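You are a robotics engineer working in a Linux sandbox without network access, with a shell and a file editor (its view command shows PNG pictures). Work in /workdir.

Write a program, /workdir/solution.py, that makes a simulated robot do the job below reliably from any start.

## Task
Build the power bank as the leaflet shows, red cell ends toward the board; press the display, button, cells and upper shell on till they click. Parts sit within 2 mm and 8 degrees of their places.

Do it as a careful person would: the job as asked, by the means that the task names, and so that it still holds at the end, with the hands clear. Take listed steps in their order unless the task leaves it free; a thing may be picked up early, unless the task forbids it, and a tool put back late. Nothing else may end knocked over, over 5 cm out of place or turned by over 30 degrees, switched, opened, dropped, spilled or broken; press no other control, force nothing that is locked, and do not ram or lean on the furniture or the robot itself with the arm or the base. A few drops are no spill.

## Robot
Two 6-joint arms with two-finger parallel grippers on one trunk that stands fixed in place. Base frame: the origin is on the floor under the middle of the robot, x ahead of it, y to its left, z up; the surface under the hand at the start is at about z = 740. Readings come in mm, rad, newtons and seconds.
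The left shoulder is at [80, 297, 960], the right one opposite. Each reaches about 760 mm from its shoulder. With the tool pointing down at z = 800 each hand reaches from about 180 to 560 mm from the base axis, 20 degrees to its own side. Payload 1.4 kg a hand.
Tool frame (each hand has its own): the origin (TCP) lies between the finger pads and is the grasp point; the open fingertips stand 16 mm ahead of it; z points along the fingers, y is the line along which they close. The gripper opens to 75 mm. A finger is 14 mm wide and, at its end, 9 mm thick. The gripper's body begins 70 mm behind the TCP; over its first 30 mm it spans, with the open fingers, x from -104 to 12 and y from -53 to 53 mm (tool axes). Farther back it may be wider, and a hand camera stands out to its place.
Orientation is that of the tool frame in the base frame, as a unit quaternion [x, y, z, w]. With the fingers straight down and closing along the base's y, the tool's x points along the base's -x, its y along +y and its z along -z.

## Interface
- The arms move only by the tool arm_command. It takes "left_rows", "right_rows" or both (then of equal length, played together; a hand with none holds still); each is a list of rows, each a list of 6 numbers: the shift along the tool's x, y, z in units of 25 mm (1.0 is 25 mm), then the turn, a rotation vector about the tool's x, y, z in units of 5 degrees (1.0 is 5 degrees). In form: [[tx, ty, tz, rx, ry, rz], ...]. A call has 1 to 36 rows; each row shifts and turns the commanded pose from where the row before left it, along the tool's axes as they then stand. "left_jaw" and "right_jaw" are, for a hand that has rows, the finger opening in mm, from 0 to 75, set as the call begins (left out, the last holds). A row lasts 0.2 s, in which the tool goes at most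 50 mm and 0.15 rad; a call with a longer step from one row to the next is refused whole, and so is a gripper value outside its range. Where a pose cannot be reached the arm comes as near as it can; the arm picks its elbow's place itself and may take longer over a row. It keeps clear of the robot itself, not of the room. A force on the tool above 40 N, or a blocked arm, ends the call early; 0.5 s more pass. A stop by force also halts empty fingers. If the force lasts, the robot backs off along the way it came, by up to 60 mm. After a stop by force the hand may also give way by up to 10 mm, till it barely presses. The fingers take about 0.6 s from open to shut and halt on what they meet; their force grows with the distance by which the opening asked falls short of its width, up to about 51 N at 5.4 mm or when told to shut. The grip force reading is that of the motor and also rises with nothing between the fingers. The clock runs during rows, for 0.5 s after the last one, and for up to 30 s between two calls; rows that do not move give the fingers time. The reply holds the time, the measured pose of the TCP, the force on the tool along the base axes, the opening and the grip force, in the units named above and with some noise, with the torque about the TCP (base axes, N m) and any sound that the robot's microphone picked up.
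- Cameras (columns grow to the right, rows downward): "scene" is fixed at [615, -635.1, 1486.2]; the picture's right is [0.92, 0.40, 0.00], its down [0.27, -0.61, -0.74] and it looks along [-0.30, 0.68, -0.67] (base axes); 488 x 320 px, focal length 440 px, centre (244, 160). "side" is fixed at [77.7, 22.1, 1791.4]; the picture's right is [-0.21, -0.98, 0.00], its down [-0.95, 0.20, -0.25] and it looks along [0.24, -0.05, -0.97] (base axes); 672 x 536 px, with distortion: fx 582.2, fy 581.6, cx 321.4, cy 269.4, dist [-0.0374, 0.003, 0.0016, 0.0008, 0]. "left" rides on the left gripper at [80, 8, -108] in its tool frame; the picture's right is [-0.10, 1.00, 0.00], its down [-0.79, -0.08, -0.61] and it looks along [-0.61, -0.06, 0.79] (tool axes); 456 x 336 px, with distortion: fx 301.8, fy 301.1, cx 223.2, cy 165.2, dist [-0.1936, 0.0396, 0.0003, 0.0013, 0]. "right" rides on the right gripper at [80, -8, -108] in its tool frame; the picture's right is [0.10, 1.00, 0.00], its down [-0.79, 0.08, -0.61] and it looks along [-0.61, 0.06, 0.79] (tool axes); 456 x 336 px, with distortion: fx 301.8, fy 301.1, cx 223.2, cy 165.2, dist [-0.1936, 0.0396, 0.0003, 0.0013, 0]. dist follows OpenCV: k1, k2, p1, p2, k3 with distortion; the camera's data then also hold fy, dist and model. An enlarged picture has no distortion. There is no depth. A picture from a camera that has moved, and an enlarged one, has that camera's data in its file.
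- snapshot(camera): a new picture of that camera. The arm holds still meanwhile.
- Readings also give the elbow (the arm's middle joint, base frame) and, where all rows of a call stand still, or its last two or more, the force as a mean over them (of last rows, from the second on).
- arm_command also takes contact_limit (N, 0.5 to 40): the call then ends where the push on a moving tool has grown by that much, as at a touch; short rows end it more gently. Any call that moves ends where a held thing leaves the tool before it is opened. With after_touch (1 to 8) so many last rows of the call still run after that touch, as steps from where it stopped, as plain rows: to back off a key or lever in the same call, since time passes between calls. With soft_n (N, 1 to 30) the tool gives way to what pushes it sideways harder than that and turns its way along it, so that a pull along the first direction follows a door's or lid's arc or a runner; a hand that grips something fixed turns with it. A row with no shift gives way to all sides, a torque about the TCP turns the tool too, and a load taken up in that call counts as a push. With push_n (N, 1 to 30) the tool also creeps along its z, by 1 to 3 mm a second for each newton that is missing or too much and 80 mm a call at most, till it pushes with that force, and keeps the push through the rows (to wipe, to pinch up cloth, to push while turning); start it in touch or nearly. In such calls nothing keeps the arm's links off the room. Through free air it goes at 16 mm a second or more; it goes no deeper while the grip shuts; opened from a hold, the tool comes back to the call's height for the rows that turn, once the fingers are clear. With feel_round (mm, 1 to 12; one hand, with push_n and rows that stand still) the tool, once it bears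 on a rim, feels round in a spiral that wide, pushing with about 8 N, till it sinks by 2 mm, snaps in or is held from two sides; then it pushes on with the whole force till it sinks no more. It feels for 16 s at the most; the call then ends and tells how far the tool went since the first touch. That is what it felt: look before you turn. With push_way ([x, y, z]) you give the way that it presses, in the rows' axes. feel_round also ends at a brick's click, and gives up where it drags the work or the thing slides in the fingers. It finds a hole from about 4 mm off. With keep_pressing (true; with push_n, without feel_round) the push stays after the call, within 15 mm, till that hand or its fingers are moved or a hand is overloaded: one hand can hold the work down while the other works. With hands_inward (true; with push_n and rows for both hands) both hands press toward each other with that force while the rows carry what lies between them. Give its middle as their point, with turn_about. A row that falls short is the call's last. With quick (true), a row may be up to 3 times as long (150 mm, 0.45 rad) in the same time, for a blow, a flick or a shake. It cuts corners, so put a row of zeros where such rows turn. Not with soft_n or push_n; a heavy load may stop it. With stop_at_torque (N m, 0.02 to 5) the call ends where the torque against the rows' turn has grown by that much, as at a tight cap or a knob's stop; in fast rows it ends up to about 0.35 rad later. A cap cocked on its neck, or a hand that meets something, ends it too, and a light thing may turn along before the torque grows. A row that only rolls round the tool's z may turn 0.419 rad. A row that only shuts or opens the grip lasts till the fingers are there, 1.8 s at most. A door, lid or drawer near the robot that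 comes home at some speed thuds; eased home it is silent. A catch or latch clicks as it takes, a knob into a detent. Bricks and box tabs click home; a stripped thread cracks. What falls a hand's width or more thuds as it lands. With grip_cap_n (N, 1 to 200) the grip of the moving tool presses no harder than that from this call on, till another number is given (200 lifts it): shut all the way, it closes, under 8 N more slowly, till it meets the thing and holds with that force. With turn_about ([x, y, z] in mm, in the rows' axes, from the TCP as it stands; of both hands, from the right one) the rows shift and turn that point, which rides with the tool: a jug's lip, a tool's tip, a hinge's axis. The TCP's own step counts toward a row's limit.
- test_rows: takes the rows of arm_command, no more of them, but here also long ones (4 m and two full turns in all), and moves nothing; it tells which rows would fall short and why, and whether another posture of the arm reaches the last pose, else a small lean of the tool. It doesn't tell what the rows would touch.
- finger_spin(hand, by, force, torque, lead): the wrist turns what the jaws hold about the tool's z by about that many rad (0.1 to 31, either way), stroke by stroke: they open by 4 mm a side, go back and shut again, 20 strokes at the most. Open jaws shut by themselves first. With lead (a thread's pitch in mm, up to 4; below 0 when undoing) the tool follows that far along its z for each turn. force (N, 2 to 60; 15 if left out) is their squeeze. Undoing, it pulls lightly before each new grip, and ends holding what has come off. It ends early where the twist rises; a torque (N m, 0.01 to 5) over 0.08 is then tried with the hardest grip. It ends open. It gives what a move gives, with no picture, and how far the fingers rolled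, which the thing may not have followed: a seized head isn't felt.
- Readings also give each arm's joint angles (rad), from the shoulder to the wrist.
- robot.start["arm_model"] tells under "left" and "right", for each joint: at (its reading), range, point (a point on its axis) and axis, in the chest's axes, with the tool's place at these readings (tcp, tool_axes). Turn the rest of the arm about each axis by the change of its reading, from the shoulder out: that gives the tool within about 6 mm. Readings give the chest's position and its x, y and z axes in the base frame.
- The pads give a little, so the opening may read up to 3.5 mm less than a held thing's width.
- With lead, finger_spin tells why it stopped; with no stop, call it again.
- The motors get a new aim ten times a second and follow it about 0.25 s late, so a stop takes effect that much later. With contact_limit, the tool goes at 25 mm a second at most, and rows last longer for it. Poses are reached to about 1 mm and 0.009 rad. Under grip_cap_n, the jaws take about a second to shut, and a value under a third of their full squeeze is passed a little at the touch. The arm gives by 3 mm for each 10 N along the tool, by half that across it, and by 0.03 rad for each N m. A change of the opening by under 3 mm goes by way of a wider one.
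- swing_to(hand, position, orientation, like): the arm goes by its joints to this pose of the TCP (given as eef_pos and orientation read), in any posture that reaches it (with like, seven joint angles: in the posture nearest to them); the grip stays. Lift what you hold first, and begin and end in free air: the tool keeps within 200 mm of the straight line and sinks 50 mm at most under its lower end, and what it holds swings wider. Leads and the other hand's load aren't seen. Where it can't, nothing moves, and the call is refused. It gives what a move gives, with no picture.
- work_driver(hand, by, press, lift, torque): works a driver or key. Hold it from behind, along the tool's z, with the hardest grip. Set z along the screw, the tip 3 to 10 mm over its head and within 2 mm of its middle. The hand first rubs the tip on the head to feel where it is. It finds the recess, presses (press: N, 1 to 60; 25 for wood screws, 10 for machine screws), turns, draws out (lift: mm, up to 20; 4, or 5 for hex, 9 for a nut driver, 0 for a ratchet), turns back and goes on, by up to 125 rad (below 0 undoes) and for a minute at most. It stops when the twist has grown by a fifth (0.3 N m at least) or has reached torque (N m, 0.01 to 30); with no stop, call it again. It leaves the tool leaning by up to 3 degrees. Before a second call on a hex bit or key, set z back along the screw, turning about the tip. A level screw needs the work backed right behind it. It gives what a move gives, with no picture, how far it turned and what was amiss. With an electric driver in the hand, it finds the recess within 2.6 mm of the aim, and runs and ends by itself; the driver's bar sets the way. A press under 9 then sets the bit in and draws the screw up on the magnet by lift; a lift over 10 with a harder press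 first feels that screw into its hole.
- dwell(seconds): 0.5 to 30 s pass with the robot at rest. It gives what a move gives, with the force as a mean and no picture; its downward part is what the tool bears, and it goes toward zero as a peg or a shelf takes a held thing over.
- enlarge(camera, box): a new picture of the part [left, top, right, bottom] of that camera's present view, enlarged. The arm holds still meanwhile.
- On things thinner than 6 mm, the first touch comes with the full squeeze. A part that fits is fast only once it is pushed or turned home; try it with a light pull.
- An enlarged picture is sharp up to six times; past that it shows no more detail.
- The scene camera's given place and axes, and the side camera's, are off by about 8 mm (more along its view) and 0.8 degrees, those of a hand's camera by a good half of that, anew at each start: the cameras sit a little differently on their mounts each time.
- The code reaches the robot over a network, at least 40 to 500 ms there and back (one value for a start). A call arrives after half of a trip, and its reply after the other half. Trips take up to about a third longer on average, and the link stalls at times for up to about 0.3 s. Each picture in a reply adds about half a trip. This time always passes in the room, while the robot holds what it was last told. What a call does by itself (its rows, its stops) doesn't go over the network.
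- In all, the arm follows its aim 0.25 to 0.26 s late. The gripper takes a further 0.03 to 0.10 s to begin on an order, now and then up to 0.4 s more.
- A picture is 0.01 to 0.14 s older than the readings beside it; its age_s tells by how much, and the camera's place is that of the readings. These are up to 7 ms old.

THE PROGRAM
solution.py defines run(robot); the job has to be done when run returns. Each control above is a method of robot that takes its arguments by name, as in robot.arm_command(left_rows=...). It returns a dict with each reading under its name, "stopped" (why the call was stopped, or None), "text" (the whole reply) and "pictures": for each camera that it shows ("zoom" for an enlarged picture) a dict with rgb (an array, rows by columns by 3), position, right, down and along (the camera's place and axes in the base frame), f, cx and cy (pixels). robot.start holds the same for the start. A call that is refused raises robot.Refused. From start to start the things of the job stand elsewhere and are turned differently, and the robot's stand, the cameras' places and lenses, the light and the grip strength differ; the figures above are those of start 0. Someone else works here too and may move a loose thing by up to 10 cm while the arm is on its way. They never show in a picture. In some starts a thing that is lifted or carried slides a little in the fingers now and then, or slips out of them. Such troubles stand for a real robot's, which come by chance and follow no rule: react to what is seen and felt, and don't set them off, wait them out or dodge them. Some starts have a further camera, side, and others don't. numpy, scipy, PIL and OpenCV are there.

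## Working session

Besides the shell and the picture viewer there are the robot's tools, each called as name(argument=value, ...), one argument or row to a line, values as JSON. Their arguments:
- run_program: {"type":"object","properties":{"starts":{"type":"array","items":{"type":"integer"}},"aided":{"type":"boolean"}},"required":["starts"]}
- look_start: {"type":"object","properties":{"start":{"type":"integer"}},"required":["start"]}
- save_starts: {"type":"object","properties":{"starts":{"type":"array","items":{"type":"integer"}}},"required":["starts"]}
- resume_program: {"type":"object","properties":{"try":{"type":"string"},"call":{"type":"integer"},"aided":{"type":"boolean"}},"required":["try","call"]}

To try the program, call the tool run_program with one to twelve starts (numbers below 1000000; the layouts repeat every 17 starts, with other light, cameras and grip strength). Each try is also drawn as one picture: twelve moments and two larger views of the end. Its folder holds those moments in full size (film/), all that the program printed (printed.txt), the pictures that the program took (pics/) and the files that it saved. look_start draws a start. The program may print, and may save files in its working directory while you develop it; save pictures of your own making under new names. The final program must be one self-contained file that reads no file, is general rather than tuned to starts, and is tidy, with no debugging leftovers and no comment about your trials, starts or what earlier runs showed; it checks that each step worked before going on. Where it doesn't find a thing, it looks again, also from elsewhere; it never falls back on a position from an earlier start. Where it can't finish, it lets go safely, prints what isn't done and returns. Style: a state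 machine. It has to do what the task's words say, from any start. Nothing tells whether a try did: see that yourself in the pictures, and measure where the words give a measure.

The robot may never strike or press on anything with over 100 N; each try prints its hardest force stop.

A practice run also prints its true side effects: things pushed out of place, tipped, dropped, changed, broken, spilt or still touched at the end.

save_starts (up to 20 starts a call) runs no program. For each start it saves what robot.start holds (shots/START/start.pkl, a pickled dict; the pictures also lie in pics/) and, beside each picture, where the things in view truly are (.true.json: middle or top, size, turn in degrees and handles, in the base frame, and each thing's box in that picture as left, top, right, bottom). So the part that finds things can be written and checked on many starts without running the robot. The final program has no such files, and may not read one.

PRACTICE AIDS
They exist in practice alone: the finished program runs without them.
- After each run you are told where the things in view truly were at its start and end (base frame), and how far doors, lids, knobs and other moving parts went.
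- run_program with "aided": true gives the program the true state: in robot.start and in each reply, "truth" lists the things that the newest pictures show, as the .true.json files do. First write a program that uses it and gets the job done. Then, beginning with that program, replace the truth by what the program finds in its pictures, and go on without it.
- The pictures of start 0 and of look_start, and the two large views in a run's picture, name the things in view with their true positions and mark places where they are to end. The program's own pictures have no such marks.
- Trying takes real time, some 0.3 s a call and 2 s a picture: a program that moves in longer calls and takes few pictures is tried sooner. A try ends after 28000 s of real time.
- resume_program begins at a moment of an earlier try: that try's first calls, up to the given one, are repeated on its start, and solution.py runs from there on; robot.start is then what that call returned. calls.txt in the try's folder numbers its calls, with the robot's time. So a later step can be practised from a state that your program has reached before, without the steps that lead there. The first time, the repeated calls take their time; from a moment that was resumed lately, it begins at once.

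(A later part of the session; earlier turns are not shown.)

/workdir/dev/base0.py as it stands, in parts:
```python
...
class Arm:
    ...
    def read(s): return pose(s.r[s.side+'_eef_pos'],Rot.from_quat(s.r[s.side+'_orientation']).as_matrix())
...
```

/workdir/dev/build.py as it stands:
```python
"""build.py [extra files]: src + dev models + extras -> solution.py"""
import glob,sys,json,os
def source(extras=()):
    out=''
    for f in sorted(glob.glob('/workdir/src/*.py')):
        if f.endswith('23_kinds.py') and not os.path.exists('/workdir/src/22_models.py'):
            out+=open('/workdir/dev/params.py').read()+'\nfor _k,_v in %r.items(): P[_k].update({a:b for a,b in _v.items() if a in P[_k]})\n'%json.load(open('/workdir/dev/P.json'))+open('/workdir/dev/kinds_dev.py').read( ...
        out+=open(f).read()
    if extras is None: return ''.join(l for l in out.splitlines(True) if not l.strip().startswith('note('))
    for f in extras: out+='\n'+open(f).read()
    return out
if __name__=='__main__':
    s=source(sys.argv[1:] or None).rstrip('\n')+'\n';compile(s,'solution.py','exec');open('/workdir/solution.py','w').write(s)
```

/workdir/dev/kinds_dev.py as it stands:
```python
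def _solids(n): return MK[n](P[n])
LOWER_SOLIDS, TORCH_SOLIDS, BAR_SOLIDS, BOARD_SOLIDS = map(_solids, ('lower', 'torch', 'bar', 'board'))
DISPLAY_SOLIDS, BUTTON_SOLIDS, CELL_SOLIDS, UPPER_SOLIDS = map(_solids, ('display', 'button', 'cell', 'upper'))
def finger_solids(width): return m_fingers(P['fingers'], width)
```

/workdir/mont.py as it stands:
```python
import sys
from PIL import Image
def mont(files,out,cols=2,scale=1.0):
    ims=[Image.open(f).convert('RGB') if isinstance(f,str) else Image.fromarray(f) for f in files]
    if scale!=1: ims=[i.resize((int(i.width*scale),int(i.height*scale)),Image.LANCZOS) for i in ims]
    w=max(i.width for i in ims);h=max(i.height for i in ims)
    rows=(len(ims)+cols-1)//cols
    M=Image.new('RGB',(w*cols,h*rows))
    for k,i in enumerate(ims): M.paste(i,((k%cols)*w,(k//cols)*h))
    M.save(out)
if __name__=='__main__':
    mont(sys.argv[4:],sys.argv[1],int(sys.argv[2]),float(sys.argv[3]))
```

```bash
cd /workdir && cat src/90_job.py
```

```text
# ---------------------------------------------------------------------------
# The job, as a state machine: each state is a method that returns the next one
# ---------------------------------------------------------------------------

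GENTLE_FORCE, GRIP_FORCE = 5.0, 20.0
SEAT_TOLERANCE = 1.5
PARK, PARK_LEAN = (300, 295, 1160), 48 * DEG
# Rounds of poses from which the left hand looks over the bench: position, yaw and lean. The right hand mirrors them.
SURVEYS = ((((220, 110, 980), 40, 8), ((260, 170, 1000), 0, -6), ((390, 170, 1000), 0, 0), ((465, 150, 1000), 0, 16)),
           (((240, 290, 980), -25, 6), ((220, 100, 970), 45, 8), ((310, 130, 980), 45, 10), ((470, 160, 990), 15, 18)),
           (((200, 230, 940), 0, -8), ((260, 20, 970), -40, 14), ((380, 190, 970), 45, 14), ((390, 190, 960), 25, 12)),
           (((290, 40, 970), -25, -8), ((270, 280, 970), 15, -8), ((410, 270, 980), 10, 6), ((430, 30, 980), -20, 8)))
# Where a part does not go in, it is tried so many mm off along the tool's x and y.
NUDGES = ((0, 0), (0, 0), (1, 0), (-1, 0), (0, 0.8), (0, -0.8), (2, 0), (-2, 0))


def parked(arm):
    return hand_pose(np.multiply(PARK, (1, arm.sign, 1)), 0, PARK_LEAN)


class NoWay(Blocked):
    """A move was not begun, as the arm could not have followed it."""


class Dropped(Exception):
    """The part has left the fingers."""


class Job:
    def __init__(self, robot):
        self.robot, self.world, self.room = robot, World(robot), Room()
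        self.finder, self.planner = Finder(self.world), Planner(self.world, self.room)
        self.shell, self.seated = self.world.shell, self.world.seated
        self.steps = list(STEPS)    # those that are still to be done
        self.busy = None            # the arm that is out over the bench
        self.move = None
        self.tries = Counter()
        self.trouble = None

    def run(self):
        state = self.start
        while state is not None:
            try:
                state = state()
            except (Blocked, Dropped, ValueError, self.robot.Refused) as trouble:
                print(f"Interrupted: {trouble}")
                stops, state = self.count("stop", 0.5 if isinstance(trouble, NoWay) else 1), self.recover
                if stops >= 12:
                    self.trouble = "the arms are stopped again and again"
                if stops >= 18:
                    break
        left = ", ".join(kind.name for kind, _ in self.steps)
        print(f"Not done, as {self.trouble}. Still to be fitted: {left}." if left else "The power bank is built.")

    # -- Helpers --------------------------------------------------------------

    def count(self, what, weight=1):
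        """Counts a try of something in the present step; gives the number of tries before it."""
        self.tries[len(self.seated), what] += weight
        return self.tries[len(self.seated), what] - weight

    def stop(self, reason):
        self.trouble = reason
        return self.finish

    def holding(self):
        return self.move is not None and self.move.thing.carrier is self.move.arm

    def slipped(self):
        return self.holding() and self.move.arm.width < (2 if self.move.grasp.rough else self.move.width - 2.5)

    def missing(self):
        """The kinds to be sought: at first all that lack a part, then only those that the step cannot do without."""
        if self.tries[len(self.seated), "survey"] <= (1 if self.seated else 2):
            return [thing.kind for thing in self.world.things if not thing.known]
        return [kind for kind in (LOWER, self.steps[0][0]) if not any(t.known for t in self.world.loose(kind))]

    def unconfirmed(self):
        kinds = {LOWER, UPPER} & {LOWER, self.steps[0][0]}
        return [thing for thing in self.world.riders(None) if thing.kind in kinds and not thing.confirmed]

    def seat(self, height=0.0):
        return self.shell.pose() @ shift(z=height) @ self.steps[0][1]

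    def hand_for(self, T):
        """The pose of the hand that holds its part at T."""
        return T @ inv(self.move.thing.node.value)

    def tips_at(self, point):
        """The pose of the hand, turned as it held its part, with the fingertips at a point given in the seat's frame."""
        return self.seat() @ pose(point, self.move.grasp.G[:3, :3]) @ shift(*-FINGERTIP)

    def grip_pose(self, lift=0.0):
        """The hand's pose for the planned grasp, or so far over it."""
        thing, grasp = self.move.thing, self.move.grasp
        return shift(z=lift) @ workable((thing.pose() @ grasp.G)[None], grasp.width, thing.points()[:, 2].min())[0][0]

    def park(self):
        if self.busy is not None:
            self.travel(self.busy, parked(self.busy))
        self.busy = None

    def travel(self, arm, goal, width=None, onward=None):
        """Brings a hand to a goal, from which it may have to go on to another pose, and opens it so wide."""
        if self.busy is not arm:
            self.park()
        self.busy, arm.trim = arm, arm.trim / 2
        if width is not None and width < arm.width - 3:
            arm.jaws(width)
        ways = ([arm.aim(T) for T in route] for route in self.planner.routes(arm, goal))
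        way = next((way for way in ways if arm.can_follow(way, onward)), None)
        if way is None:
            self.planner.failures.append((arm, goal if onward is None else onward, 10))
            raise NoWay(f"the {arm.side} arm finds no way")
        arm.send(way + way[-1:])
        with contextlib.suppress(self.robot.Refused):
            arm.swing(goal)
        if width is not None and width > arm.width + 3:
            arm.jaws(width)

    def look_from(self, arm, view):
        self.travel(arm, view, None if self.world.riders(arm) else OPEN)
        picture = arm.picture()
        self.world.find_fingers(arm)
        picture.eye = arm.eye()
        self.room.add(arm, picture)
        self.finder.spot(arm, picture)

    def align(self, wanted, look, points, tolerance):
        """Settles the hand on the pose wanted() till, after look(), these points of the hand are near enough."""
        arm = self.move.arm
        for attempt in range(12):
            if not arm.gets_to(wanted()):
                return False
            arm.settle(wanted())
            if not look():
                return False
            error = np.linalg.norm((apply(arm.pose(), points) - apply(wanted(), points))[:, :2], axis=1).max()
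            note("align", attempt, error, twist(inv(wanted()) @ arm.pose()))
            if error > 15 and attempt > 1:
                return False
            arm.retrim(1.0 if error > 3 else max(1 / (1 + 0.7 * attempt), 0.35))
            if error < tolerance * (1 + attempt / 6):
                return True
        return False

    def release_height(self):
        """How far over its seat the part has to be let go, for the fingertips to clear what is in the shell."""
        across = self.move.arm.width / 2 + np.arange(1, FINGER_THICKNESS + 1.5)
        tips = [FINGERTIP + (x, y, 0) for x in np.linspace(*both(FINGER_WIDTH / 2), 15) for y in (*across, *-across)]
        tips = apply(inv(self.shell.pose()) @ self.hand_for(self.seat()), tips)
        sky = tips[0] + 1e5 * Z
        sunk = (1 - self.world.whole_shape(self.shell).cast(sky, tips - sky)[0].min()) * 1e5
        return max(self.move.thing.kind.release, sunk)

    def see_load(self, picture=None):
        """Feels and looks whether the part is still held as it was; tells whether it can go into the shell so."""
        thing, arm, grasp = self.move.thing, self.move.arm, self.move.grasp
        if self.slipped():
            raise Dropped(f"the {thing.kind.name} slipped out")
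        seen = picture is not None and self.world.measure(arm, thing, picture, 6)
        if not (seen or self.world.see(arm, thing) or self.world.see(arm, thing, 16)):
            return False
        slid = apply(inv(thing.node.value), FINGERTIP) - apply(grasp.G, FINGERTIP)
        note("in hand", slid, rotvec(thing.node.value @ grasp.G) / DEG, self.release_height() if self.move.direct else "")
        return (self.move.direct and np.abs(slid).max() < 6 and slid[2] < 2.5
                and np.linalg.norm(rotvec(thing.node.value @ grasp.G)) < 0.3 and self.release_height() < thing.kind.entry - 2.5)

    def see_load_and_seat(self):
        thing, arm = self.move.thing, self.move.arm
        around = apply(self.seat(), box(0, both(32), both(32), (0, 10))[1])
        picture = arm.picture(np.vstack([around, thing.points()]), 6)
        return self.see_load(picture) and self.world.measure(arm, self.shell, picture, 9)

    def caught(self, height):
        """Feels and looks whether the part has been held back, led aside or tipped on its way down to a height."""
        thing, arm, held = self.move.thing, self.move.arm, self.move.thing.node.value
        x, y, z = (inv(self.seat(height)) @ thing.pose())[:3, 3]
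        if z > 2.5 or math.hypot(x, y) > 6:
            return True
        if not (self.world.see(arm, thing) or self.world.see(arm, thing, 16)):
            return False
        corners = thing.kind.shape.corners
        proud = (apply(thing.pose(), corners) - apply(self.seat(height), corners))[:, 2].max()
        note("caught?", True, twist(inv(self.seat(height)) @ thing.pose()), proud)
        tipped = thing.kind is CELL and angle_between(held[:3, 0], thing.node.value[:3, 0]) > 1.8 * DEG
        return tipped or proud > (2.5 if thing.kind is UPPER else 5)

    def propped(self):
        return self.move.thing.kind is CELL and abs(self.move.thing.pose()[2, 0]) > 6 * DEG

    def let_go(self, play):
        thing, arm = self.move.thing, self.move.arm
        arm.jaws(arm.width + 1 + 2 * play)
        thing.hand_to(None)
        thing.loosen(2, 0.1, 1)
        self.rise()

    def rise(self):
        """Lifts the empty fingers straight out and clear of all things, then opens them to clear the view."""
        arm = self.move.arm
        arm.lift_to(arm.pose()[2, 3] + max(self.planner.clearance().lift(arm.pose(), OPEN), 16))
        arm.jaws(opening(arm.pose(), arm.width, OPEN))

    def shun(self, price=3):
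        """Makes the next plans avoid the pose in which the hand is."""
        self.planner.failures.append((self.busy, self.busy.pose(), price))
        return self.choose

    # -- States ---------------------------------------------------------------

    def start(self):
        for arm in self.world.arms:
            self.busy = arm
            arm.swing(parked(arm))
        self.busy = None
        return self.survey

    def survey(self):
        """Looks over the whole bench; later, where there are leads and elsewhere, till what is missing has been found."""
        first, number = not self.room.drawn, self.count("survey")
        if number > 2 * len(SURVEYS):
            return self.stop(f"the {self.missing()[0].name} was not found")
        views = [] if first else [self.planner.view_of(place) for place in self.finder.best_leads(self.missing())]
        views += [(arm, hand_pose(np.multiply(position, (1, arm.sign, 1)), yaw * arm.sign * DEG, lean * DEG))
                  for arm in sorted(self.world.arms, key=lambda arm: arm is not self.busy)
                  for position, yaw, lean in SURVEYS[number % len(SURVEYS)]]
        for arm, view in views:
            if first or self.missing() and self.planner.clearance().cost(arm, view[None], OPEN)[0] < HOPELESS / 2:
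                with contextlib.suppress(NoWay):
                    self.look_from(arm, view)
        self.room.draw([thing for thing in self.world.riders(None) if not self.seated and number < 3])
        return self.choose

    def study(self):
        """Makes sure which way a shell lies, from where all of it shows."""
        thing = self.unconfirmed()[0]
        arm, view = self.planner.view_of(thing.middle())
        self.travel(arm, view, None if self.world.riders(arm) else OPEN)
        self.finder.confirm(arm, thing)
        return self.choose if thing.confirmed else self.shun

    def choose(self):
        steps = self.steps
        if not steps:
            return self.finish
        if self.missing() or not self.room.drawn:
            return self.survey
        if self.unconfirmed() and self.count("study") < 6:
            return self.study
        if self.holding():
            return self.carry
        kind = steps[0][0]
        if self.count("plan") > 30:
            return self.stop(f"the {kind.name} did not go in")
        things = [thing for thing in self.world.loose(kind) if thing.known]
        for thing, (number, (_, seat)) in itertools.product(things, enumerate(steps)):
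            if kind is steps[number][0] is CELL and self.world.lies_in(thing, seat) and self.count("fallen in") % 5 < 3:
                steps.insert(0, steps.pop(number))
                self.move = self.planner.touch(thing, self.seat())
                return self.attend
        strays = self.world.lying_on(self.shell)
        self.move = self.planner.plan([thing for thing in things if thing in strays] or things, steps)
        if strays and strays[0].kind is not kind and self.count("stray") < 3:
            self.move = self.planner.removal(strays[0], steps)
        awkward = self.planner.shell_costs(self.shell.pose()[None], steps)[0]
        if awkward > AWKWARD and not strays and self.count("shift") < 4:
            better = self.planner.plan([self.shell], steps)
            if better.cost < min(4 * awkward, HOPELESS / 2):
                self.move = better
        thing = self.move.thing
        note("MOVE", thing.kind.name, self.move.arm.side, "r" if self.move.grasp.rough else thing.kind.grasps.index(self.move.grasp), self.move.direct, self.move.cost)
        if self.move.cost > HOPELESS:
            if self.count("hopeless") >= 4:
                return self.stop(f"the {kind.name} is out of reach")
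            self.finder.forget(thing)
            return self.survey
        alike = inv(thing.pose()) @ self.move.origin
        self.world.belief.assign(thing.node, lambda: thing.node.value @ alike)
        return self.approach

    def approach(self):
        thing, arm, planned = self.move.thing, self.move.arm, self.grip_pose()
        width = opening(planned, self.move.grasp.width + 18, self.move.grasp.width + 36)
        self.move.hover = self.planner.clearance().lift(planned, width)
        self.travel(arm, self.grip_pose(self.move.hover) @ shift(z=-33), width, planned)
        self.world.find_fingers(arm)
        if thing in self.world.lying_on(self.shell):
            self.world.see(arm, self.shell, 16)
        if not self.finder.confirm(arm, thing):
            return self.shun if self.count("doubt") else self.choose
        return self.grip if arm.gets_to(self.grip_pose()) and distance(planned, self.grip_pose()) < 10 else self.choose

    def grip(self):
        thing, arm, grasp = self.move.thing, self.move.arm, self.move.grasp
        tolerance = 2.0 if grasp.rough else 1.4
        if not self.align(lambda: self.grip_pose(self.move.hover), lambda: self.world.see(arm, thing), [FINGERTIP], tolerance):
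            return self.shun
        arm.jaws(grasp.width + self.planner.clearance(thing).play(self.grip_pose(), grasp.width))
        left = arm.lower_to(self.grip_pose()[2, 3])
        note("at grip", twist(inv(self.grip_pose()) @ arm.pose()))
        for force in (GENTLE_FORCE, GRIP_FORCE)[not grasp.rough:] if left < 3 else ():
            arm.jaws(0, force)
        note("width", arm.width)
        if not (2 if grasp.rough else grasp.width - 3.5) < arm.width < grasp.width + 1.5:
            arm.jaws(max(grasp.width, arm.width) + 9)
            thing.loosen(3, 0.15, 0.5)
            self.rise()
            return self.shun
        self.move.width = arm.width
        thing.grip(arm, grasp)
        arm.lift_to(arm.pose()[2, 3] + max(self.move.hover, 20))
        return self.carry

    def carry(self):
        """Brings the part over its seat, if it can go in as it is held."""
        thing, arm = self.move.thing, self.move.arm
        if not (self.see_load() and self.count("carry") < 12
                and self.planner.can_seat(arm, self.hand_for(self.seat()), self.move.grasp.width)):
            if self.move.direct:
                self.planner.failures.append((arm, self.seat() @ self.move.grasp.G, 1))
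            return self.set_aside
        over = self.hand_for(self.seat(thing.kind.entry + 35)) @ shift(y=40 * (thing.kind is UPPER))
        self.travel(arm, over, onward=self.hand_for(self.seat()))
        if not self.world.see(arm, self.shell, 10):
            self.finder.lose(arm, self.shell)
            return self.choose
        return self.insert

    def set_aside(self):
        """Sets the part down on bare bench, to take it anew."""
        thing, arm = self.move.thing, self.move.arm
        self.room.draw([])
        place = self.planner.place_for(self.move, self.steps)

        def down(height=0.0):
            T = workable(self.hand_for(place)[None], self.move.grasp.width, BENCH_TOP)[0][0]
            points = np.vstack([apply(thing.node.value, thing.kind.shape.points), TIP_CORNERS])
            return shift(z=BENCH_TOP + height - apply(T, points)[:, 2].min()) @ T

        self.travel(arm, down(40), onward=down())
        self.see_load()
        arm.settle(down(14))
        arm.retrim()
        arm.lower_to(down(-1)[2, 3])
        self.let_go(6)
        if self.trouble:
            return self.finish
        thing.rest(Ground())
        self.finder.confirm(arm, thing)
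        if thing.kind.face_down(thing.pose()) is not thing.kind.face_down(place):
            self.planner.topples[self.move.grasp.manner()] += 1
        note("set aside", thing.known, twist(inv(place) @ thing.pose()))
        return self.choose

    def insert(self):
        thing, arm, kind = self.move.thing, self.move.arm, self.move.thing.kind
        nudge = shift(*NUDGES[self.tries[len(self.seated), "miss"] % len(NUDGES)])
        corners = apply(thing.node.value, kind.shape.corners)
        # A cell keeps a little away from the bar, whose edge would catch it; the rib at its other end guides it.
        shy = shift(x=0.6 * np.sign(self.steps[0][1][0, 3]) * (kind is CELL))

        def over(aside=0.0):
            return self.hand_for(self.seat(kind.entry + HOVER) @ shy) @ nudge @ shift(y=aside)

        if kind is UPPER:
            # It hides the lower shell, so the hand lines up beside it and goes the rest of the way by its readings.
            aligned = (self.align(lambda: over(32), self.see_load_and_seat, corners, 2.5)
                       and self.align(over, self.see_load, corners, 1.0))
        else:
            aligned = self.align(over, self.see_load_and_seat, corners, 0.7)
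        if not aligned:
            return self.carry
        arm.clicked, release = False, self.release_height()
        arm.lower_to(self.hand_for(self.seat(release))[2, 3])
        note("down", arm.pose()[2, 3] - self.hand_for(self.seat(release))[2, 3], twist(inv(self.seat()) @ thing.pose()), arm.push, arm.clicked)
        if kind.click and not kind.release:
            arm.press(min(kind.click, 15), self.hand_for(self.seat(-3))[2, 3])
            note("pressed", twist(inv(self.seat()) @ thing.pose()), arm.clicked)
        if not arm.clicked and self.caught(release):
            arm.move_by((kind.entry + HOVER) * Z, 4)
            if self.count("miss") % 5 < 4:
                return self.insert
            self.shun()
            return self.set_aside
        self.let_go(kind.play)
        return self.inspect

    def attend(self):
        """Goes to a cell that has fallen into a seat, to bring it home from there."""
        thing, arm, grasp = self.move.thing, self.move.arm, self.move.grasp
        note("ATTEND", arm.side, twist(inv(self.seat()) @ thing.pose()))
        self.travel(arm, self.seat(CELL.entry + 35) @ grasp.G, OPEN, self.seat() @ grasp.G)
        for looked_at in (self.shell, thing):
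            if not self.world.see(arm, looked_at, 10):
                self.finder.lose(arm, looked_at)
                return self.choose
        if not self.world.lies_in(thing, self.steps[0][1]):
            return self.choose
        arm.clicked = any(either.clicked for either in self.world.arms)
        return self.inspect if arm.clicked else self.push if self.propped() else self.press

    def inspect(self):
        thing, arm, kind = self.move.thing, self.move.arm, self.move.thing.kind
        seat = self.steps[0][1]
        error = self.world.seat_error(arm, thing, seat)
        note("INSPECT", kind.name, error, twist(inv(seat) @ thing.node.value), arm.clicked)
        if arm.clicked if kind.click else error < SEAT_TOLERANCE:
            thing.put(seat, self.shell, np.zeros(6))
            self.seated.append(thing)
            self.steps.pop(0)
            for either in self.world.arms:
                either.clicked = False
            return self.choose
        if error < 18 and self.propped() and self.count("push") % 6 < 5:
            return self.push
        if error < 6 and self.count("press") % 4 < 2 + (kind is CELL):
            return self.press
        thing.hand_to(None)
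        if error == math.inf:
            self.finder.lose(arm, thing)
        return self.choose

    def press(self):
        """Presses on the part with the fingertips."""
        thing, arm, kind = self.move.thing, self.move.arm, self.move.thing.kind
        top = np.array([*apply(self.move.grasp.G, FINGERTIP)[:2], kind.shape.high[2]])
        T = self.tips_at(top) @ shift(x=-5 * (self.move.grasp.G[2, 2] > -0.99))
        proud = max(apply(thing.pose(), top)[2] - apply(self.seat(), top)[2], 0)
        arm.jaws(6 if kind in (CELL, UPPER) else 1)
        if self.align(lambda: shift(z=proud + HOVER) @ T, lambda: True, [FINGERTIP], 1.0):
            arm.lower_to(T[2, 3] + 1)
            arm.press(kind.click or 7, T[2, 3] - 4)
        note("fingertips", twist(inv(T) @ arm.pose()), arm.clicked)
        self.rise()
        return self.inspect

    def push(self):
        """Pushes on the end at which a cell is propped up, along its length, so that it drops."""
        arm, outward = self.move.arm, np.sign(self.move.thing.pose()[2, 0]) * X
        T = self.tips_at((CELL.shape.high[0] + PUSH_RUN) * outward + (CELL.shape.high[2] + HOVER) * Z)
        T = shift(z=FINGER_WIDTH / 2 * abs(T[2, 0])) @ T
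        way = self.seat()[:3, :3] @ -outward
        arm.jaws(1)
        if self.align(lambda: shift(z=HOVER) @ T, lambda: True, [FINGERTIP], 1.5):
            arm.lower_to(T[2, 3])
            arm.move_by(PUSH_RUN * way)
            note("pushed", twist(inv(T) @ arm.pose()), arm.push)
            arm.move_by(-12 * way)
        self.rise()
        arm.move_by(40 * way, 8)
        return self.inspect

    def recover(self):
        arm, dropped = self.busy, self.slipped()
        if dropped:
            self.move.thing.hand_to(None)
        if arm is not None:
            if not dropped:
                self.shun(8)
            arm.back_off()
        if dropped:
            arm.jaws(opening(arm.pose(), 18, OPEN))
            self.finder.lose(arm, self.move.thing)
        elif self.holding():
            self.move.direct = False
        return self.finish if self.trouble else self.choose

    def finish(self):
        if self.holding():
            if self.count("finish") < 3:
                return self.set_aside
            self.move.arm.lower_to(self.move.arm.pose()[2, 3] - self.move.thing.points()[:, 2].min() + BENCH_TOP)
            self.let_go(6)
        self.park()


def run(robot):
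    Job(robot).run()
```

```bash
cd /workdir && cat src/50_arm.py && cat src/10_geom.py | head -60
```

```text
# ---------------------------------------------------------------------------
# The arms. Joints: azimuth, shoulder, elbow, wrist pitch, wrist tilt, roll
# ---------------------------------------------------------------------------

SHOULDER = np.array([60.0, 300.0, 960.0])
SHOULDER_OUT, UPPER_ARM, FOREARM, FOREARM_BEND, WRIST_LINK = 20.0, 264.0, 252.2, 0.2402, 74.0
WRIST_IN_TOOL = np.array([-44.05, 0.0, -166.3])
JOINT_LOW = np.array([-2.4, -1.45, 0.55, -1.45, -1.4, -1.95])
JOINT_HIGH = np.array([2.4, 1.95, 2.95, 1.45, 1.4, 1.95])
USUAL_PLACE = (400.0, 300.0, 760.0)
EASY_ELBOW = 1.15     # an arm that is stretched farther is hard to steer
JOINT_DRAG = np.array([0, 0.013, 0.010, 0.010, 0, 0])
DITHER = np.array([0.02, 0, 0, 0, 0.035, 0.04])
PLAY = np.array([1.2, 1.2, 1.2, 0.005, 0.005, 0.005])
MOST_TRIM = np.array([10, 10, 14, 0.05, 0.05, 0.05])
SETTLE_DROP = 25.0
CLEAR_HEIGHT = 870.0
OPEN = 75.0


def hand_pose(position, yaw=0.0, lean=0.0):
    """Fingers down and the camera toward the robot; a lean above zero points the fingers away from the camera."""
    return pose(position) @ turn(Z, yaw) @ turn(Y, math.pi - lean)


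def tool_at(joints, sign):
    azimuth, shoulder, elbow, wrist, tilt, roll = joints.tolist()
    fore, pitch = shoulder + elbow - FOREARM_BEND, shoulder + elbow + wrist
    out = SHOULDER_OUT + UPPER_ARM * math.sin(shoulder) + FOREARM * math.sin(fore) + WRIST_LINK * math.sin(pitch)
    up = UPPER_ARM * math.cos(shoulder) + FOREARM * math.cos(fore) + WRIST_LINK * math.cos(pitch)
    axes = rot((0, 0, azimuth)) @ rot((0, pitch, 0)) @ rot((tilt, 0, 0)) @ rot((0, 0, roll))
    centre = SHOULDER * (1, sign, 1) + (out * math.cos(azimuth), out * math.sin(azimuth), up)
    return pose(centre - axes @ WRIST_IN_TOOL, axes)


def joints_for(T, sign, least_elbow=FOREARM_BEND):
    """The joints that bring the tool to a pose, or as near as the stretched arm comes; for one pose or many."""
    x, z = T[..., :3, 0], T[..., :3, 2]
    centre = T[..., :3, 3] + T[..., :3, :3] @ WRIST_IN_TOOL - SHOULDER * (1, sign, 1)
    azimuth = np.arctan2(centre[..., 1], centre[..., 0])
    c, s = np.cos(azimuth), np.sin(azimuth)
    pitch = np.arctan2(z[..., 0] * c + z[..., 1] * s, z[..., 2]) % (2 * math.pi)
    tilt = np.arcsin(np.clip(z[..., 0] * s - z[..., 1] * c, -1, 1))
    out = np.hypot(centre[..., 0], centre[..., 1]) - SHOULDER_OUT - WRIST_LINK * np.sin(pitch)
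    up = centre[..., 2] - WRIST_LINK * np.cos(pitch)
    bend = np.arccos(np.clip((out ** 2 + up ** 2 - UPPER_ARM ** 2 - FOREARM ** 2) / (2 * UPPER_ARM * FOREARM), -1, 1))
    bend = np.maximum(bend, least_elbow - FOREARM_BEND)
    shoulder = np.arctan2(out, up) - np.arctan2(FOREARM * np.sin(bend), UPPER_ARM + FOREARM * np.cos(bend))
    elbow = bend + FOREARM_BEND
    unrolled = np.stack([np.cos(pitch) * c, np.cos(pitch) * s, -np.sin(pitch)], -1)
    roll = np.arctan2((np.cross(unrolled, x) * z).sum(-1), (unrolled * x).sum(-1))
    return np.stack([azimuth, shoulder, elbow, pitch - shoulder - elbow, tilt, roll], -1)


def camera_mount(sign):
    position = np.array([80.0, 8.0 * sign, -108.0])
    along = unit(-4 * Z - position)
    right = unit(np.cross(along, Z))
    return pose(position, np.c_[right, np.cross(along, right), along])


def between(A, B, step=30.0, angle=0.12):
    """Poses on the straight way from A to B, B included."""
    way, swing = B[:3, 3] - A[:3, 3], rotvec(inv(A) @ B)
    count = max(1, math.ceil(max(np.linalg.norm(way) / step, np.linalg.norm(swing) / angle)))
    return [pose(A[:3, 3] + way * k / count, A[:3, :3] @ rot(swing * k / count)) for k in range(1, count + 1)]


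class Blocked(Exception):
    """A move was stopped on its way."""


class Arm:
    """One arm with its hand camera. Its methods take true poses; `command` is what the robot has been told."""

    def __init__(self, robot, belief, side):
        self.robot, self.belief, self.side = robot, belief, side
        self.sign = 1 if side == "left" else -1
        self.lens = robot.start["pictures"][side]
        self.size = np.array(np.shape(self.lens["rgb"])[1::-1])
        self.offsets = belief.add(np.zeros(6), [0.015, 0.018, 0.02, 0.05, 0.035, 0.045])
        self.sag = belief.add(np.zeros(4), [0.015, 0.02, 0.02, 0.025])
        # In front of the shoulder the tool is about where it is read, whatever the joints' offsets: the stand makes up for them.
        usual = joints_for(hand_pose(USUAL_PLACE), 1)
        self.stand = belief.add(-2 * Z, [2.5, 2.5, 4])
        belief.assign(self.stand, lambda: self.stand.value + (tool_at(usual, 1) - tool_at(usual + self.offsets.value, 1))[:3, 3])
        self.play = belief.add(np.eye(4), PLAY)
        self.mount = belief.add(camera_mount(self.sign), [3.5, 3.5, 5, 0.005, 0.005, 0.005])
        self.balance = self.joints = self.angles = None
        self.trim = np.zeros(6)
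        self.clicked = self.knows_fingers = False
        self.take(robot.start)
        self.command = tool_at(self.joints, self.sign)

    def take(self, reply):
        """Takes in a reply's readings. The farther the arm has gone, the less holds of what was known of its play."""
        self.angles = a = [float(angle) for angle in reply[self.side + "_joint angles"]]
        joints = np.array([-self.sign * a[0], a[1], a[3], a[4], self.sign * (math.pi / 2 - a[5]), -self.sign * a[6]])
        if self.joints is not None:
            keep = math.exp(-np.linalg.norm((joints - self.joints) * (4, 4, 3, 2, 2, 1)))
            self.play.value = untwist(keep * twist(self.play.value))
            self.belief.loosen(self.play, PLAY * math.sqrt(1.08 - keep ** 2), keep)
        self.joints, self.width, self.push = joints, reply[self.side + "_width"], reply[self.side + "_force"][2]
        self.listen(reply)

    def listen(self, reply):
        heard = " ".join(line for line in reply["text"].splitlines() if line.startswith("heard"))
        self.clicked |= "snap" in heard or "click" in heard

    def bend(self, joints):
        """By how much the true joints differ from their readings."""
        _, shoulder, elbow, wrist, tilt, _ = joints.tolist()
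        hand = 0.5 * math.sin(shoulder + elbow + wrist)
        fore = hand + 0.85 * math.sin(shoulder + elbow - FOREARM_BEND) - 0.7
        levers = np.array([fore + 0.9 * math.sin(shoulder) - 0.5, fore, hand, 0.3 * math.sin(tilt)])
        return self.offsets.value + np.r_[0, self.sag.value * levers, 0]

    def pose_at(self, joints):
        """The tool's true pose at these readings, but for the play."""
        return pose(self.stand.value) @ tool_at(joints + self.bend(joints), self.sign)

    def true_joints(self, poses):
        return joints_for(pose(-self.stand.value) @ poses, self.sign)

    def pose(self):
        return self.pose_at(self.joints) @ self.play.value

    def eye(self):
        return self.pose() @ self.mount.value

    def reach_cost(self, poses):
        """Low where the arm has room to move about these poses, endless where it cannot take them."""
        joints = self.true_joints(poses)
        readings = joints - self.offsets.value
        spare = np.minimum(readings - JOINT_LOW, JOINT_HIGH - readings).min(-1)
        possible = (spare > 0) & (joints[..., 2] > JOINT_LOW[2]) & (poses[..., 1, 3] * self.sign > -140)
        stretch = np.clip((EASY_ELBOW - readings[..., 2]) / 0.16, 0, None)
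        return np.where(possible, np.clip(1 - spare / 0.2, 0, 1) ** 2 + stretch ** 2, np.inf)

    def reading_for(self, T, sinking=0):
        """The read pose for a true one, with what friction takes while the tool sinks (1), rises (-1) or rests (0)."""
        joints = self.true_joints(T)
        drag = JOINT_DRAG * np.tanh((self.true_joints(shift(z=-1) @ T) - joints) / 4e-4)
        return tool_at(joints - self.bend(joints) + sinking * drag, self.sign)

    def aim(self, T, sinking=0, lead=None):
        """The command for a true pose."""
        lead = self.trim if lead is None else lead
        command = shift(*lead[:3]) @ self.reading_for(T, sinking) @ pose(rotation=rot(lead[3:]))
        low, high = JOINT_LOW - 0.04, JOINT_HIGH + 0.04
        return tool_at(np.clip(joints_for(command, self.sign, low[2]), low, high), self.sign)

    def gets_to(self, T):
        """Whether the joints' limits let the tool come within a little of a true pose."""
        return distance(self.pose_at(joints_for(self.aim(T, 0, np.zeros(6)), self.sign)), T) < 2.5

    def lead(self):
        """How far the command lies ahead of the tool: a shift along the base's axes and a turn about the tool's."""
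        read = self.reading_for(self.pose())
        return np.r_[self.command[:3, 3] - read[:3, 3], rotvec(inv(read) @ self.command)]

    def retrim(self, gain=1.0):
        """After settling, learns how far the command has to lie from where the tool is to be."""
        self.trim = np.clip(self.trim + gain * (self.lead() - self.trim), -MOST_TRIM, MOST_TRIM)

    def rows(self, commands):
        steps = [twist(inv(A) @ B) for A, B in zip([self.command, *commands], commands)]
        return {self.side + "_rows": (steps / np.repeat([25, 5 * DEG], 3)).tolist()}

    def can_follow(self, commands, onward=None):
        """Asks whether these commands are in reach and, with a pose to go on to, the way there and the swaying on it."""
        some = commands[::-1 - len(commands) // 30][::-1]
        for T in () if onward is None else (some[-1], self.aim(shift(z=SETTLE_DROP + 10) @ onward), self.aim(onward)):
            some += [tool_at(joints_for(T, self.sign) + sway * DITHER, self.sign) for sway in (-1, 1)]
        return "every row is in reach" in self.robot.test_rows(**self.rows(some))["text"]

    def send(self, commands, **options):
        steps = []
        for T in commands:
            steps += between(steps[-1] if steps else self.command, T, 40, 0.145)
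        for first in range(0, len(steps), 36):
            some = steps[first:first + 36]
            reply = self.robot.arm_command(**self.rows(some), **options)
            self.command = some[-1]
            self.take(reply)
            if reply["stopped"] or "out of reach" in reply["text"]:
                raise Blocked(f"the {self.side} arm was stopped: {reply['stopped'] or 'out of reach'}")

    def swing(self, T):
        """Goes to a pose in free air by the joints. The command, which drifts with the rows, is then known exactly again."""
        command = self.aim(T)
        self.take(self.robot.swing_to(hand=self.side, like=self.angles, position=command[:3, 3].tolist(),
                                      orientation=Rotation.from_matrix(command[:3, :3]).as_quat().tolist()))
        self.command = command

    def back_off(self):
        """After a stop, at which the robot has changed its command: gets clear and finds the command again."""
        outward = unit((self.pose()[:3, 3] - SHOULDER * (1, self.sign, 1)) * (1, 1, 0))
        rise = np.clip(CLEAR_HEIGHT - self.pose()[2, 3], 0, 60)
        for way in (rise * Z, 30 * (X + Z), 30 * (outward + Z), 30 * (Z - outward), 40 * X):
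            self.command = tool_at(self.joints, self.sign)
            with contextlib.suppress(Blocked):
                self.send([shift(*way * share) @ self.command for share in (0.1, 0.3, 0.6, 1, 1)])
            with contextlib.suppress(self.robot.Refused):
                return self.swing(self.pose())

    def settle(self, T):
        """Comes down onto a pose, swaying less and less, so that friction leaves the arm alike each time.

        Like all fine moves, it ends with the strain taken off the joints, which would else creep on.
        """
        rests = 1 - np.arange(25) / 24
        sinking = [joints_for(self.aim(shift(z=SETTLE_DROP * rest) @ T, 1), self.sign) for rest in rests]
        sways = [tool_at(joints + DITHER * rests[k] * (-1) ** (k // 2), self.sign) for k, joints in enumerate(sinking)]
        self.send(sways + 2 * sways[-1:] + [self.aim(T)])

    def move_by(self, way, step=2.5):
        """Goes on in a straight line from a settled pose."""
        here, lead = self.pose(), self.lead()
        goal = pose(way) @ here
        path = [self.aim(T, -unit(way)[2], lead) for T in [here] + between(here, goal, step)]
        self.send(path + 2 * path[-1:] + [self.aim(goal, 0, lead)])

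    def lower_to(self, height):
        """Goes down till the tool is at this height or something holds it back; gives the mm that are left."""
        top, sent = self.pose()[2, 3], 0.0
        friction = max(np.linalg.norm(self.pose()[:2, 3] - SHOULDER[:2] * (1, self.sign)) / 50, 8)
        while (left := self.pose()[2, 3] - height) > 0.8 and sent - (top - height - left) < friction:
            step = left - 2 if left > 6 else max(left, 1.5)
            self.move_by(-step * Z)
            sent += step
        return left

    def lift_to(self, height):
        """Goes straight up till the tool is at least at this height."""
        for _ in range(3):
            if (left := height - self.pose()[2, 3]) > 0:
                self.move_by((left + 6) * Z, 4)

    def press(self, force, lowest):
        """Pushes down till a click is heard, the force is reached or the tool has sunk too far; then eases off."""
        lead = self.lead()
        command = self.aim(self.pose(), 1, lead)
        for depth in np.arange(3, 3 * force, 3):
            if self.clicked or self.push > force or self.pose()[2, 3] < lowest:
                break
            self.send([shift(z=-depth) @ command] * 2)
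        self.send(between(self.command, self.aim(self.pose(), 0, lead), 8))

    def jaws(self, width, force=200):
        self.send([self.command], **{self.side + "_jaw": float(np.clip(width, 0, OPEN))}, grip_cap_n=force)

    def pixels(self, points):
        """Where points lie in the camera's own, distorted view, in shares of its width and height."""
        local = apply(inv(self.eye()), points)
        flat = np.clip(local[:, :2] / np.maximum(local[:, 2:], 20), -1, 1)
        square = (flat ** 2).sum(1, keepdims=True)
        k1, k2 = self.lens.get("dist", np.zeros(2))[:2]
        return ((self.lens["cx"], self.lens["cy"]) + self.lens["f"] * flat * (1 + k1 * square + k2 * square ** 2)) / self.size

    def picture(self, points=None, margin=0.0):
        """A new picture, enlarged so far that it just shows these points and so many mm about them."""
        middle, share = np.full(2, 0.5), 1.0
        if points is not None:
            pad = margin * self.lens["f"] / max(np.median(apply(inv(self.eye()), points)[:, 2]), 20) / self.size
            low, high = np.clip(self.pixels(points).min(0) - pad, 0, 1), np.clip(self.pixels(points).max(0) + pad, 0, 1)
            share = max((high - low).max(), 0.2)
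            middle = np.clip((low + high) / 2, share / 2, 1 - share / 2)
        frame = np.rint(np.r_[(middle - share / 2) * self.size, (middle + share / 2) * self.size]).astype(int)
        reply = self.robot.enlarge(camera=self.side, box=frame.tolist())
        self.listen(reply)
        data = reply["pictures"]["zoom"]
        if self.balance is None:
            self.balance = bench_tone(data["rgb"])
        return Picture(data, USUAL_BENCH_TONE if self.balance is None else self.balance, self.eye())


import contextlib
import itertools
import math
from collections import Counter
from dataclasses import dataclass, replace

import cv2
import numpy as np
from scipy.linalg import block_diag
from scipy.spatial import ConvexHull
from scipy.spatial.transform import Rotation

# ---------------------------------------------------------------------------
# Poses: 4 x 4 matrices, in mm and rad
# ---------------------------------------------------------------------------

X, Y, Z = np.eye(3)
SAME = np.eye(4)
DEG = math.pi / 180


def rot(vector):
    return cv2.Rodrigues(np.asarray(vector, float))[0]


def rotvec(matrix):
    (xx, xy, xz), (yx, yy, yz), (zx, zy, zz) = matrix[:3, :3].tolist()
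    axis, cosine = (zy - yz, xz - zx, yx - xy), xx + yy + zz - 1
    if cosine < -1.8:
        return Rotation.from_matrix(matrix[:3, :3]).as_rotvec()
    sine = math.hypot(*axis) + 1e-300
    return np.array(axis) * (math.atan2(sine, cosine) / sine)


def pose(position=(0, 0, 0), rotation=np.eye(3)):
    T = SAME.copy()
    T[:3, :3] = rotation
    T[:3, 3] = position
    return T


def shift(x=0.0, y=0.0, z=0.0):
    return pose((x, y, z))


def turn(axis, angle):
    return pose(rotation=rot(np.asarray(axis, float) * angle))


def about(point, axis, angle):
    return pose(point) @ turn(axis, angle) @ pose(-point)


def inv(T):
    return pose(-T[:3, :3].T @ T[:3, 3], T[:3, :3].T)


def apply(T, points):
    return np.asarray(points, float) @ T[:3, :3].T + T[:3, 3]
```

```bash
cd /workdir && ls runs | tail -30 && ls runs/047_start330 runs/047_start330/film | head -80
```

```text
044_start14
044_start2
044_start3
044_start9
045_start238
045_start239
045_start240
045_start241
045_start242
045_start243
045_start244
045_start245
045_start246
045_start247
045_start248
045_start249
046_start194
046_start245
046_start250
046_start251
046_start252
046_start253
046_start262
046_start279
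047_start254
047_start255
047_start256
047_start296
047_start313
047_start330
runs/047_start330:
calls.txt
film
film.png
log.pkl
m008_1_low.jpg
m009_2_low.jpg
m010_3_low.jpg
m011_4_low.jpg
m012_5_upp.jpg
m013_6_boa.jpg
m014_7_tor.jpg
m015_8_cel.jpg
m016_9_cel.jpg
m020_10_cel.jpg
m021_11_con.jpg
m022_12_con.jpg
m023_13_con.jpg
m024_14_con.jpg
m025_15_con.jpg
m026_16_con.jpg
m027_17_con.jpg
m028_18_con.jpg
m034_19_tor.jpg
m035_20_low.jpg
m036_21_low.jpg
m037_22_low.jpg
m038_23_low.jpg
m039_24_low.jpg
m040_25_low.jpg
m041_26_upp.jpg
m042_27_upp.jpg
m043_28_upp.jpg
m044_29_cel.jpg
m045_30_cel.jpg
m046_31_cel.jpg
m047_32_cel.jpg
m048_33_cel.jpg
m049_34_cel.jpg
m050_35_con.jpg
m051_36_con.jpg
m052_37_but.jpg
m053_38_but.jpg
m059_39_boa.jpg
m060_40_low.jpg
m061_41_low.jpg
m062_42_low.jpg
m063_43_low.jpg
m064_44_upp.jpg
m065_45_cel.jpg
m066_46_cel.jpg
m075_47_cel.jpg
m076_48_cel.jpg
m077_49_low.jpg
m078_50_low.jpg
m079_51_low.jpg
m080_52_low.jpg
m081_53_low.jpg
m082_54_cel.jpg
m083_55_cel.jpg
m084_56_cel.jpg
m085_57_cel.jpg
m094_58_boa.jpg
m095_59_tor.jpg
m096_60_cel.jpg
m097_61_con.jpg
m098_62_low.jpg
m099_63_low.jpg
m100_64_cel.jpg
m101_65_dis.jpg
m106_66_boa.jpg
m107_67_tor.jpg
m108_68_cel.jpg
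m109_69_cel.jpg
m110_70_con.jpg
m111_71_but.jpg
m112_72_but.jpg
m113_73_but.jpg
m114_74_but.jpg
m119_75_low.jpg
```

```bash
cd /workdir && rm -f tmp/* && ls runs/047_start330/*.jpg | awk -F/ '{print $3}' | sort -t_ -k2 -n | tail -40 | tr '\n' ' '; ls runs/047_start330/film; cat runs/047_start330/printed.txt | tail -5 | cut -c1-200
```

```text
m849_298_cel.jpg m849_299_low.jpg m851_300_cel.jpg m851_301_low.jpg m853_302_cel.jpg m853_303_low.jpg m856_304_cel.jpg m860_305_low.jpg m860_306_cel.jpg m870_307_low.jpg m870_308_cel.jpg m874_309_upp.jpg m878_310_upp.jpg m878_311_upp.jpg m880_312_upp.jpg m888_313_upp.jpg m893_314_upp.jpg m903_315_upp.jpg m903_316_upp.jpg m907_317_upp.jpg m907_318_upp.jpg m909_319_upp.jpg m911_320_upp.jpg m916_321_upp.jpg m920_322_low.jpg m922_323_upp.jpg m923_324_upp.jpg m927_325_upp.jpg m936_326_upp.jpg m936_327_upp.jpg m940_328_upp.jpg m940_329_upp.jpg m942_330_upp.jpg m948_331_upp.jpg m952_332_low.jpg m954_333_upp.jpg m954_334_low.jpg m956_335_upp.jpg m958_336_upp.jpg m969_337_upp.jpg 00_0s.png
01_46s.png
02_96s.png
03_170s.png
04_280s.png
05_447s.png
06_690s.png
07_854s.png
08_1065s.png
09_1314s.png
10_1625s.png
11_1980s.png
The power bank is built.
```

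```bash
cd /workdir && python3 - <<'E'
import glob
from mont import mont
d='runs/047_start330/'
fs=[d+x for x in ('m870_307_low.jpg','m920_322_low.jpg','m952_332_low.jpg','m969_337_upp.jpg')]
mont(fs,'tmp/a.png',2,1.0)
E
```

```text
(no output)
```

View /workdir/tmp/a.png

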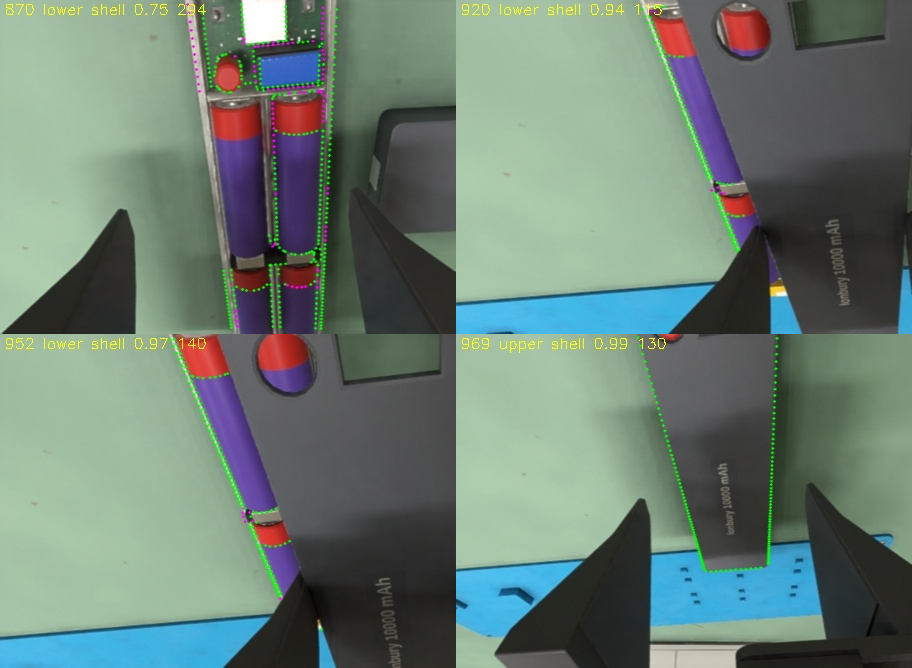

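```bash
cd /workdir && rm -rf dev/src047 && cp -r src dev/src047 && python3 dev/build.py && wc solution.py && grep -n "note\b\|open(\|pickle\|TODO\|debug\|start [0-9]\|run [0-9]" solution.py; python3 -m pyflakes solution.py 2>&1 | head; awk '{ if (length($0)>135) c++ } END {print c" long lines"}' solution.py; sed -n 1,30p solution.py
```

```text
  2393  15392 126963 solution.py
python3.13: No module named pyflakes
 long lines
import contextlib
import itertools
import math
from collections import Counter
from dataclasses import dataclass, replace

import cv2
import numpy as np
from scipy.linalg import block_diag
from scipy.spatial import ConvexHull
from scipy.spatial.transform import Rotation

# ---------------------------------------------------------------------------
# Poses: 4 x 4 matrices, in mm and rad
# ---------------------------------------------------------------------------

X, Y, Z = np.eye(3)
SAME = np.eye(4)
DEG = math.pi / 180


def rot(vector):
    return cv2.Rodrigues(np.asarray(vector, float))[0]


def rotvec(matrix):
    (xx, xy, xz), (yx, yy, yz), (zx, zy, zz) = matrix[:3, :3].tolist()
    axis, cosine = (zy - yz, xz - zx, yx - xy), xx + yy + zz - 1
    if cosine < -1.8:
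        return Rotation.from_matrix(matrix[:3, :3]).as_rotvec()
```

```bash
cd /workdir && python3 - <<'E'
import ast,collections,re
src=open('solution.py').read()
t=ast.parse(src)
# unused locals / names
names=collections.Counter(re.findall(r'[A-Za-z_][A-Za-z_0-9]*',src))
for n in ast.walk(t):
    if isinstance(n,(ast.FunctionDef,ast.ClassDef)) and names[n.name]<2: print('unused def',n.name)
    if isinstance(n,ast.FunctionDef):
        st=collections.Counter();ld=collections.Counter()
        for m in ast.walk(n):
            if isinstance(m,ast.Name): (st if isinstance(m.ctx,ast.Store) else ld)[m.id]+=1
        for k in st:
            if k not in ld and k!='_': print('unused local',n.name,k)
        for a in n.args.args:
            if a.arg not in ld and a.arg not in('self','_'): print('unused arg',n.name,a.arg)
for n in t.body:
    if isinstance(n,ast.Assign):
        for m in ast.walk(n):
            if isinstance(m,ast.Name) and isinstance(m.ctx,ast.Store) and names[m.id]<2: print('unused const',m.id)
at=collections.Counter();al=collections.Counter()
for m in ast.walk(t):
    if isinstance(m,ast.Attribute): (at if isinstance(m.ctx,ast.Store) else al)[m.attr]+=1
print([k for k in at if k not in al])
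E
grep -n "#" solution.py | grep -v "# ----" | cut -c1-170
```

```text
unused def wrap
unused def __post_init__
[]
14:# Poses: 4 x 4 matrices, in mm and rad
105:# Shapes: unions of convex solids, each of one colour
201:# The shapes of the parts and the fingers. A part's origin is the middle of its foot; a cell's is its centre.
277:# The parts: how they can lie, how they are held and where they belong
281:HEEL = np.array([-50.0, 0.0, -5.0])     # the corner of the fingers' broad part
289:    G: np.ndarray       # the tool in the part's frame
291:    fits: bool          # whether the part can go into the shell in this grasp
293:    rough: bool = False     # whether the part may turn as the fingers shut on it
327:    colour: int                 # the colour by which it is sought
329:    faces: tuple = (-Z,)        # its directions that can point down while it rests, upright first
330:    turns: tuple = (SAME,)      # the turns that leave it alike
331:    spin: int = None            # the axis about which it is round
332:    signs: int = None           # the colour of small signs on it that tell which way it lies
333:    marks: tuple = ()           # small places on its top or its foot: middle, radius and whether it is a hole
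335:    entry: float = 0.0          # how far over its seat it begins to touch the shell
336:    release: float = 0.0        # how far over its seat it is let go, at the least
337:    play: float = 4.0           # how far each finger can draw back from it there
338:    click: float = 0.0          # how hard it may be pressed for its click, in N; 0 where it has none
384:# The leaflet's steps: each part with its seat in the lower shell, whose x points to the board.
391:# For each colour, the blobs of tones in which it shows: share, middle, and the lower triangle of its spread's root.
392:# Tones are relative to that of the lit bench. Glossy colours mirror the bench and the mat.
429:# Pictures: colours, edges and the fitting of shapes
532:    points: np.ndarray      # in the shape's frame
534:    normals: np.ndarray     # in the picture, from the inner colour to the outer
537:    rim: np.ndarray         # whether the outer side lies off the shape, so that anything may show there
538:    glossy: np.ndarray      # whether glare or a mirror image may hide the edge
569:    # Seen from low down, a cell's underside mirrors the ground and cannot be told from it.
617:    support: float = 0.0    # the share of the expected outline that was found
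618:    weakest: float = 0.0    # that share, of the edges in the direction in which it is least
619:    count: int = 0          # outline points found
680:# What is known, and how well: one Kalman filter for the arms' faults and the things' poses
754:# The arms. Joints: azimuth, shoulder, elbow, wrist pitch, wrist tilt, roll
763:EASY_ELBOW = 1.15     # an arm that is stretched farther is hard to steer
835:        # In front of the shoulder the tool is about where it is read, whatever the joints' offsets: the stand makes up for them.
1031:# The things on the bench
1038:BEAM = Shape([box(UNKNOWN, (-150, 167), both(435), (790, 860))])    # the arms stand on it
1144:        self.seated = []    # the things that sit in their seats
1247:# Finding things
1269:        # The floor, a wall or a sheet may have the part's colour, but they are too wide to be the part.
1277:        # Metal mirrors what is about it, so those colours tell nothing against it; but it is never black.
1413:        self.misses = []    # kinds and places at which a thing was looked for closely, in vain
1414:        self.leads = []     # kinds and places that are worth a closer look, each with its promise
1513:# The room about the hands: a map of heights
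1517:HOVER = 7.0     # how far the hand keeps over what it is not to touch
1673:# Planning: which hand takes a part how, and whether it must be set down on the way
1676:# With the fingertips on the bench, the heels touch it at one lean and the camera at another; each lies so far from them.
1680:PUSH_RUN = 22.0     # how far the fingertips go when they push a cell along
1739:    origin: np.ndarray      # the part's pose where it is taken, turned in the way that goes with the grasp
1740:    direct: bool            # whether it goes into the shell without being set down
1742:    hover: float = 0.0      # how far over the grasp the hand lines up
1743:    width: float = 0.0      # the opening at which the fingers took hold
1749:        self.failures = []          # arms, poses in which they did not get on, and how much that tells against like poses
1750:        self.topples = Counter()    # for each manner of grasp, how often a part fell over when set down in it
1929:# The job, as a state machine: each state is a method that returns the next one
1935:# Rounds of poses from which the left hand looks over the bench: position, yaw and lean. The right hand mirrors them.
1940:# Where a part does not go in, it is tried so many mm off along the tool's x and y.
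1961:        self.steps = list(STEPS)    # those that are still to be done
1962:        self.busy = None            # the arm that is out over the bench
1982:    # -- Helpers --------------------------------------------------------------
2134:    # -- States ---------------------------------------------------------------
2280:        # A cell keeps a little away from the bar, whose edge would catch it; the rib at its other end guides it.
2287:            # It hides the lower shell, so the hand lines up beside it and goes the rest of the way by its readings.
```

```bash
cd /workdir && grep -n -A3 "^def wrap" src/*.py; grep -n "wrap" src/*.py dev/hooks.py | head; sed -n 60,103p src/10_geom.py
```

```text
src/10_geom.py:75:def wrap(angle):
src/10_geom.py-76-    return (angle + math.pi) % (2 * math.pi) - math.pi
src/10_geom.py-77-
src/10_geom.py-78-
src/10_geom.py:75:def wrap(angle):


def twist(T):
    """A pose as six numbers: its shift and its rotation vector."""
    return np.concatenate([T[:3, 3], rotvec(T)])


def untwist(six):
    return pose(six[:3], rot(six[3:]))


def unit(vector):
    return np.asarray(vector, float) / np.linalg.norm(vector)


def wrap(angle):
    return (angle + math.pi) % (2 * math.pi) - math.pi


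def heading(vector):
    return math.atan2(vector[1], vector[0])


def angle_between(a, b):
    return math.acos(np.clip(unit(a) @ unit(b), -1, 1))


def rotation_onto(a, b):
    """The least rotation that takes direction a to direction b."""
    axis = np.cross(a, b)
    size = np.linalg.norm(axis)
    return rot(axis / size * angle_between(a, b)) if size > 1e-9 else np.eye(3)


def distance(A, B):
    return float(np.linalg.norm(A[:3, 3] - B[:3, 3]))


def outline_of(points, count=1):
    """So many points on each side of the outline that these points have from above."""
    hull = cv2.convexHull(np.float32(points[:, :2]))[:, 0]
    return np.linspace(hull, np.roll(hull, 1, 0), count).reshape(-1, 2)
```

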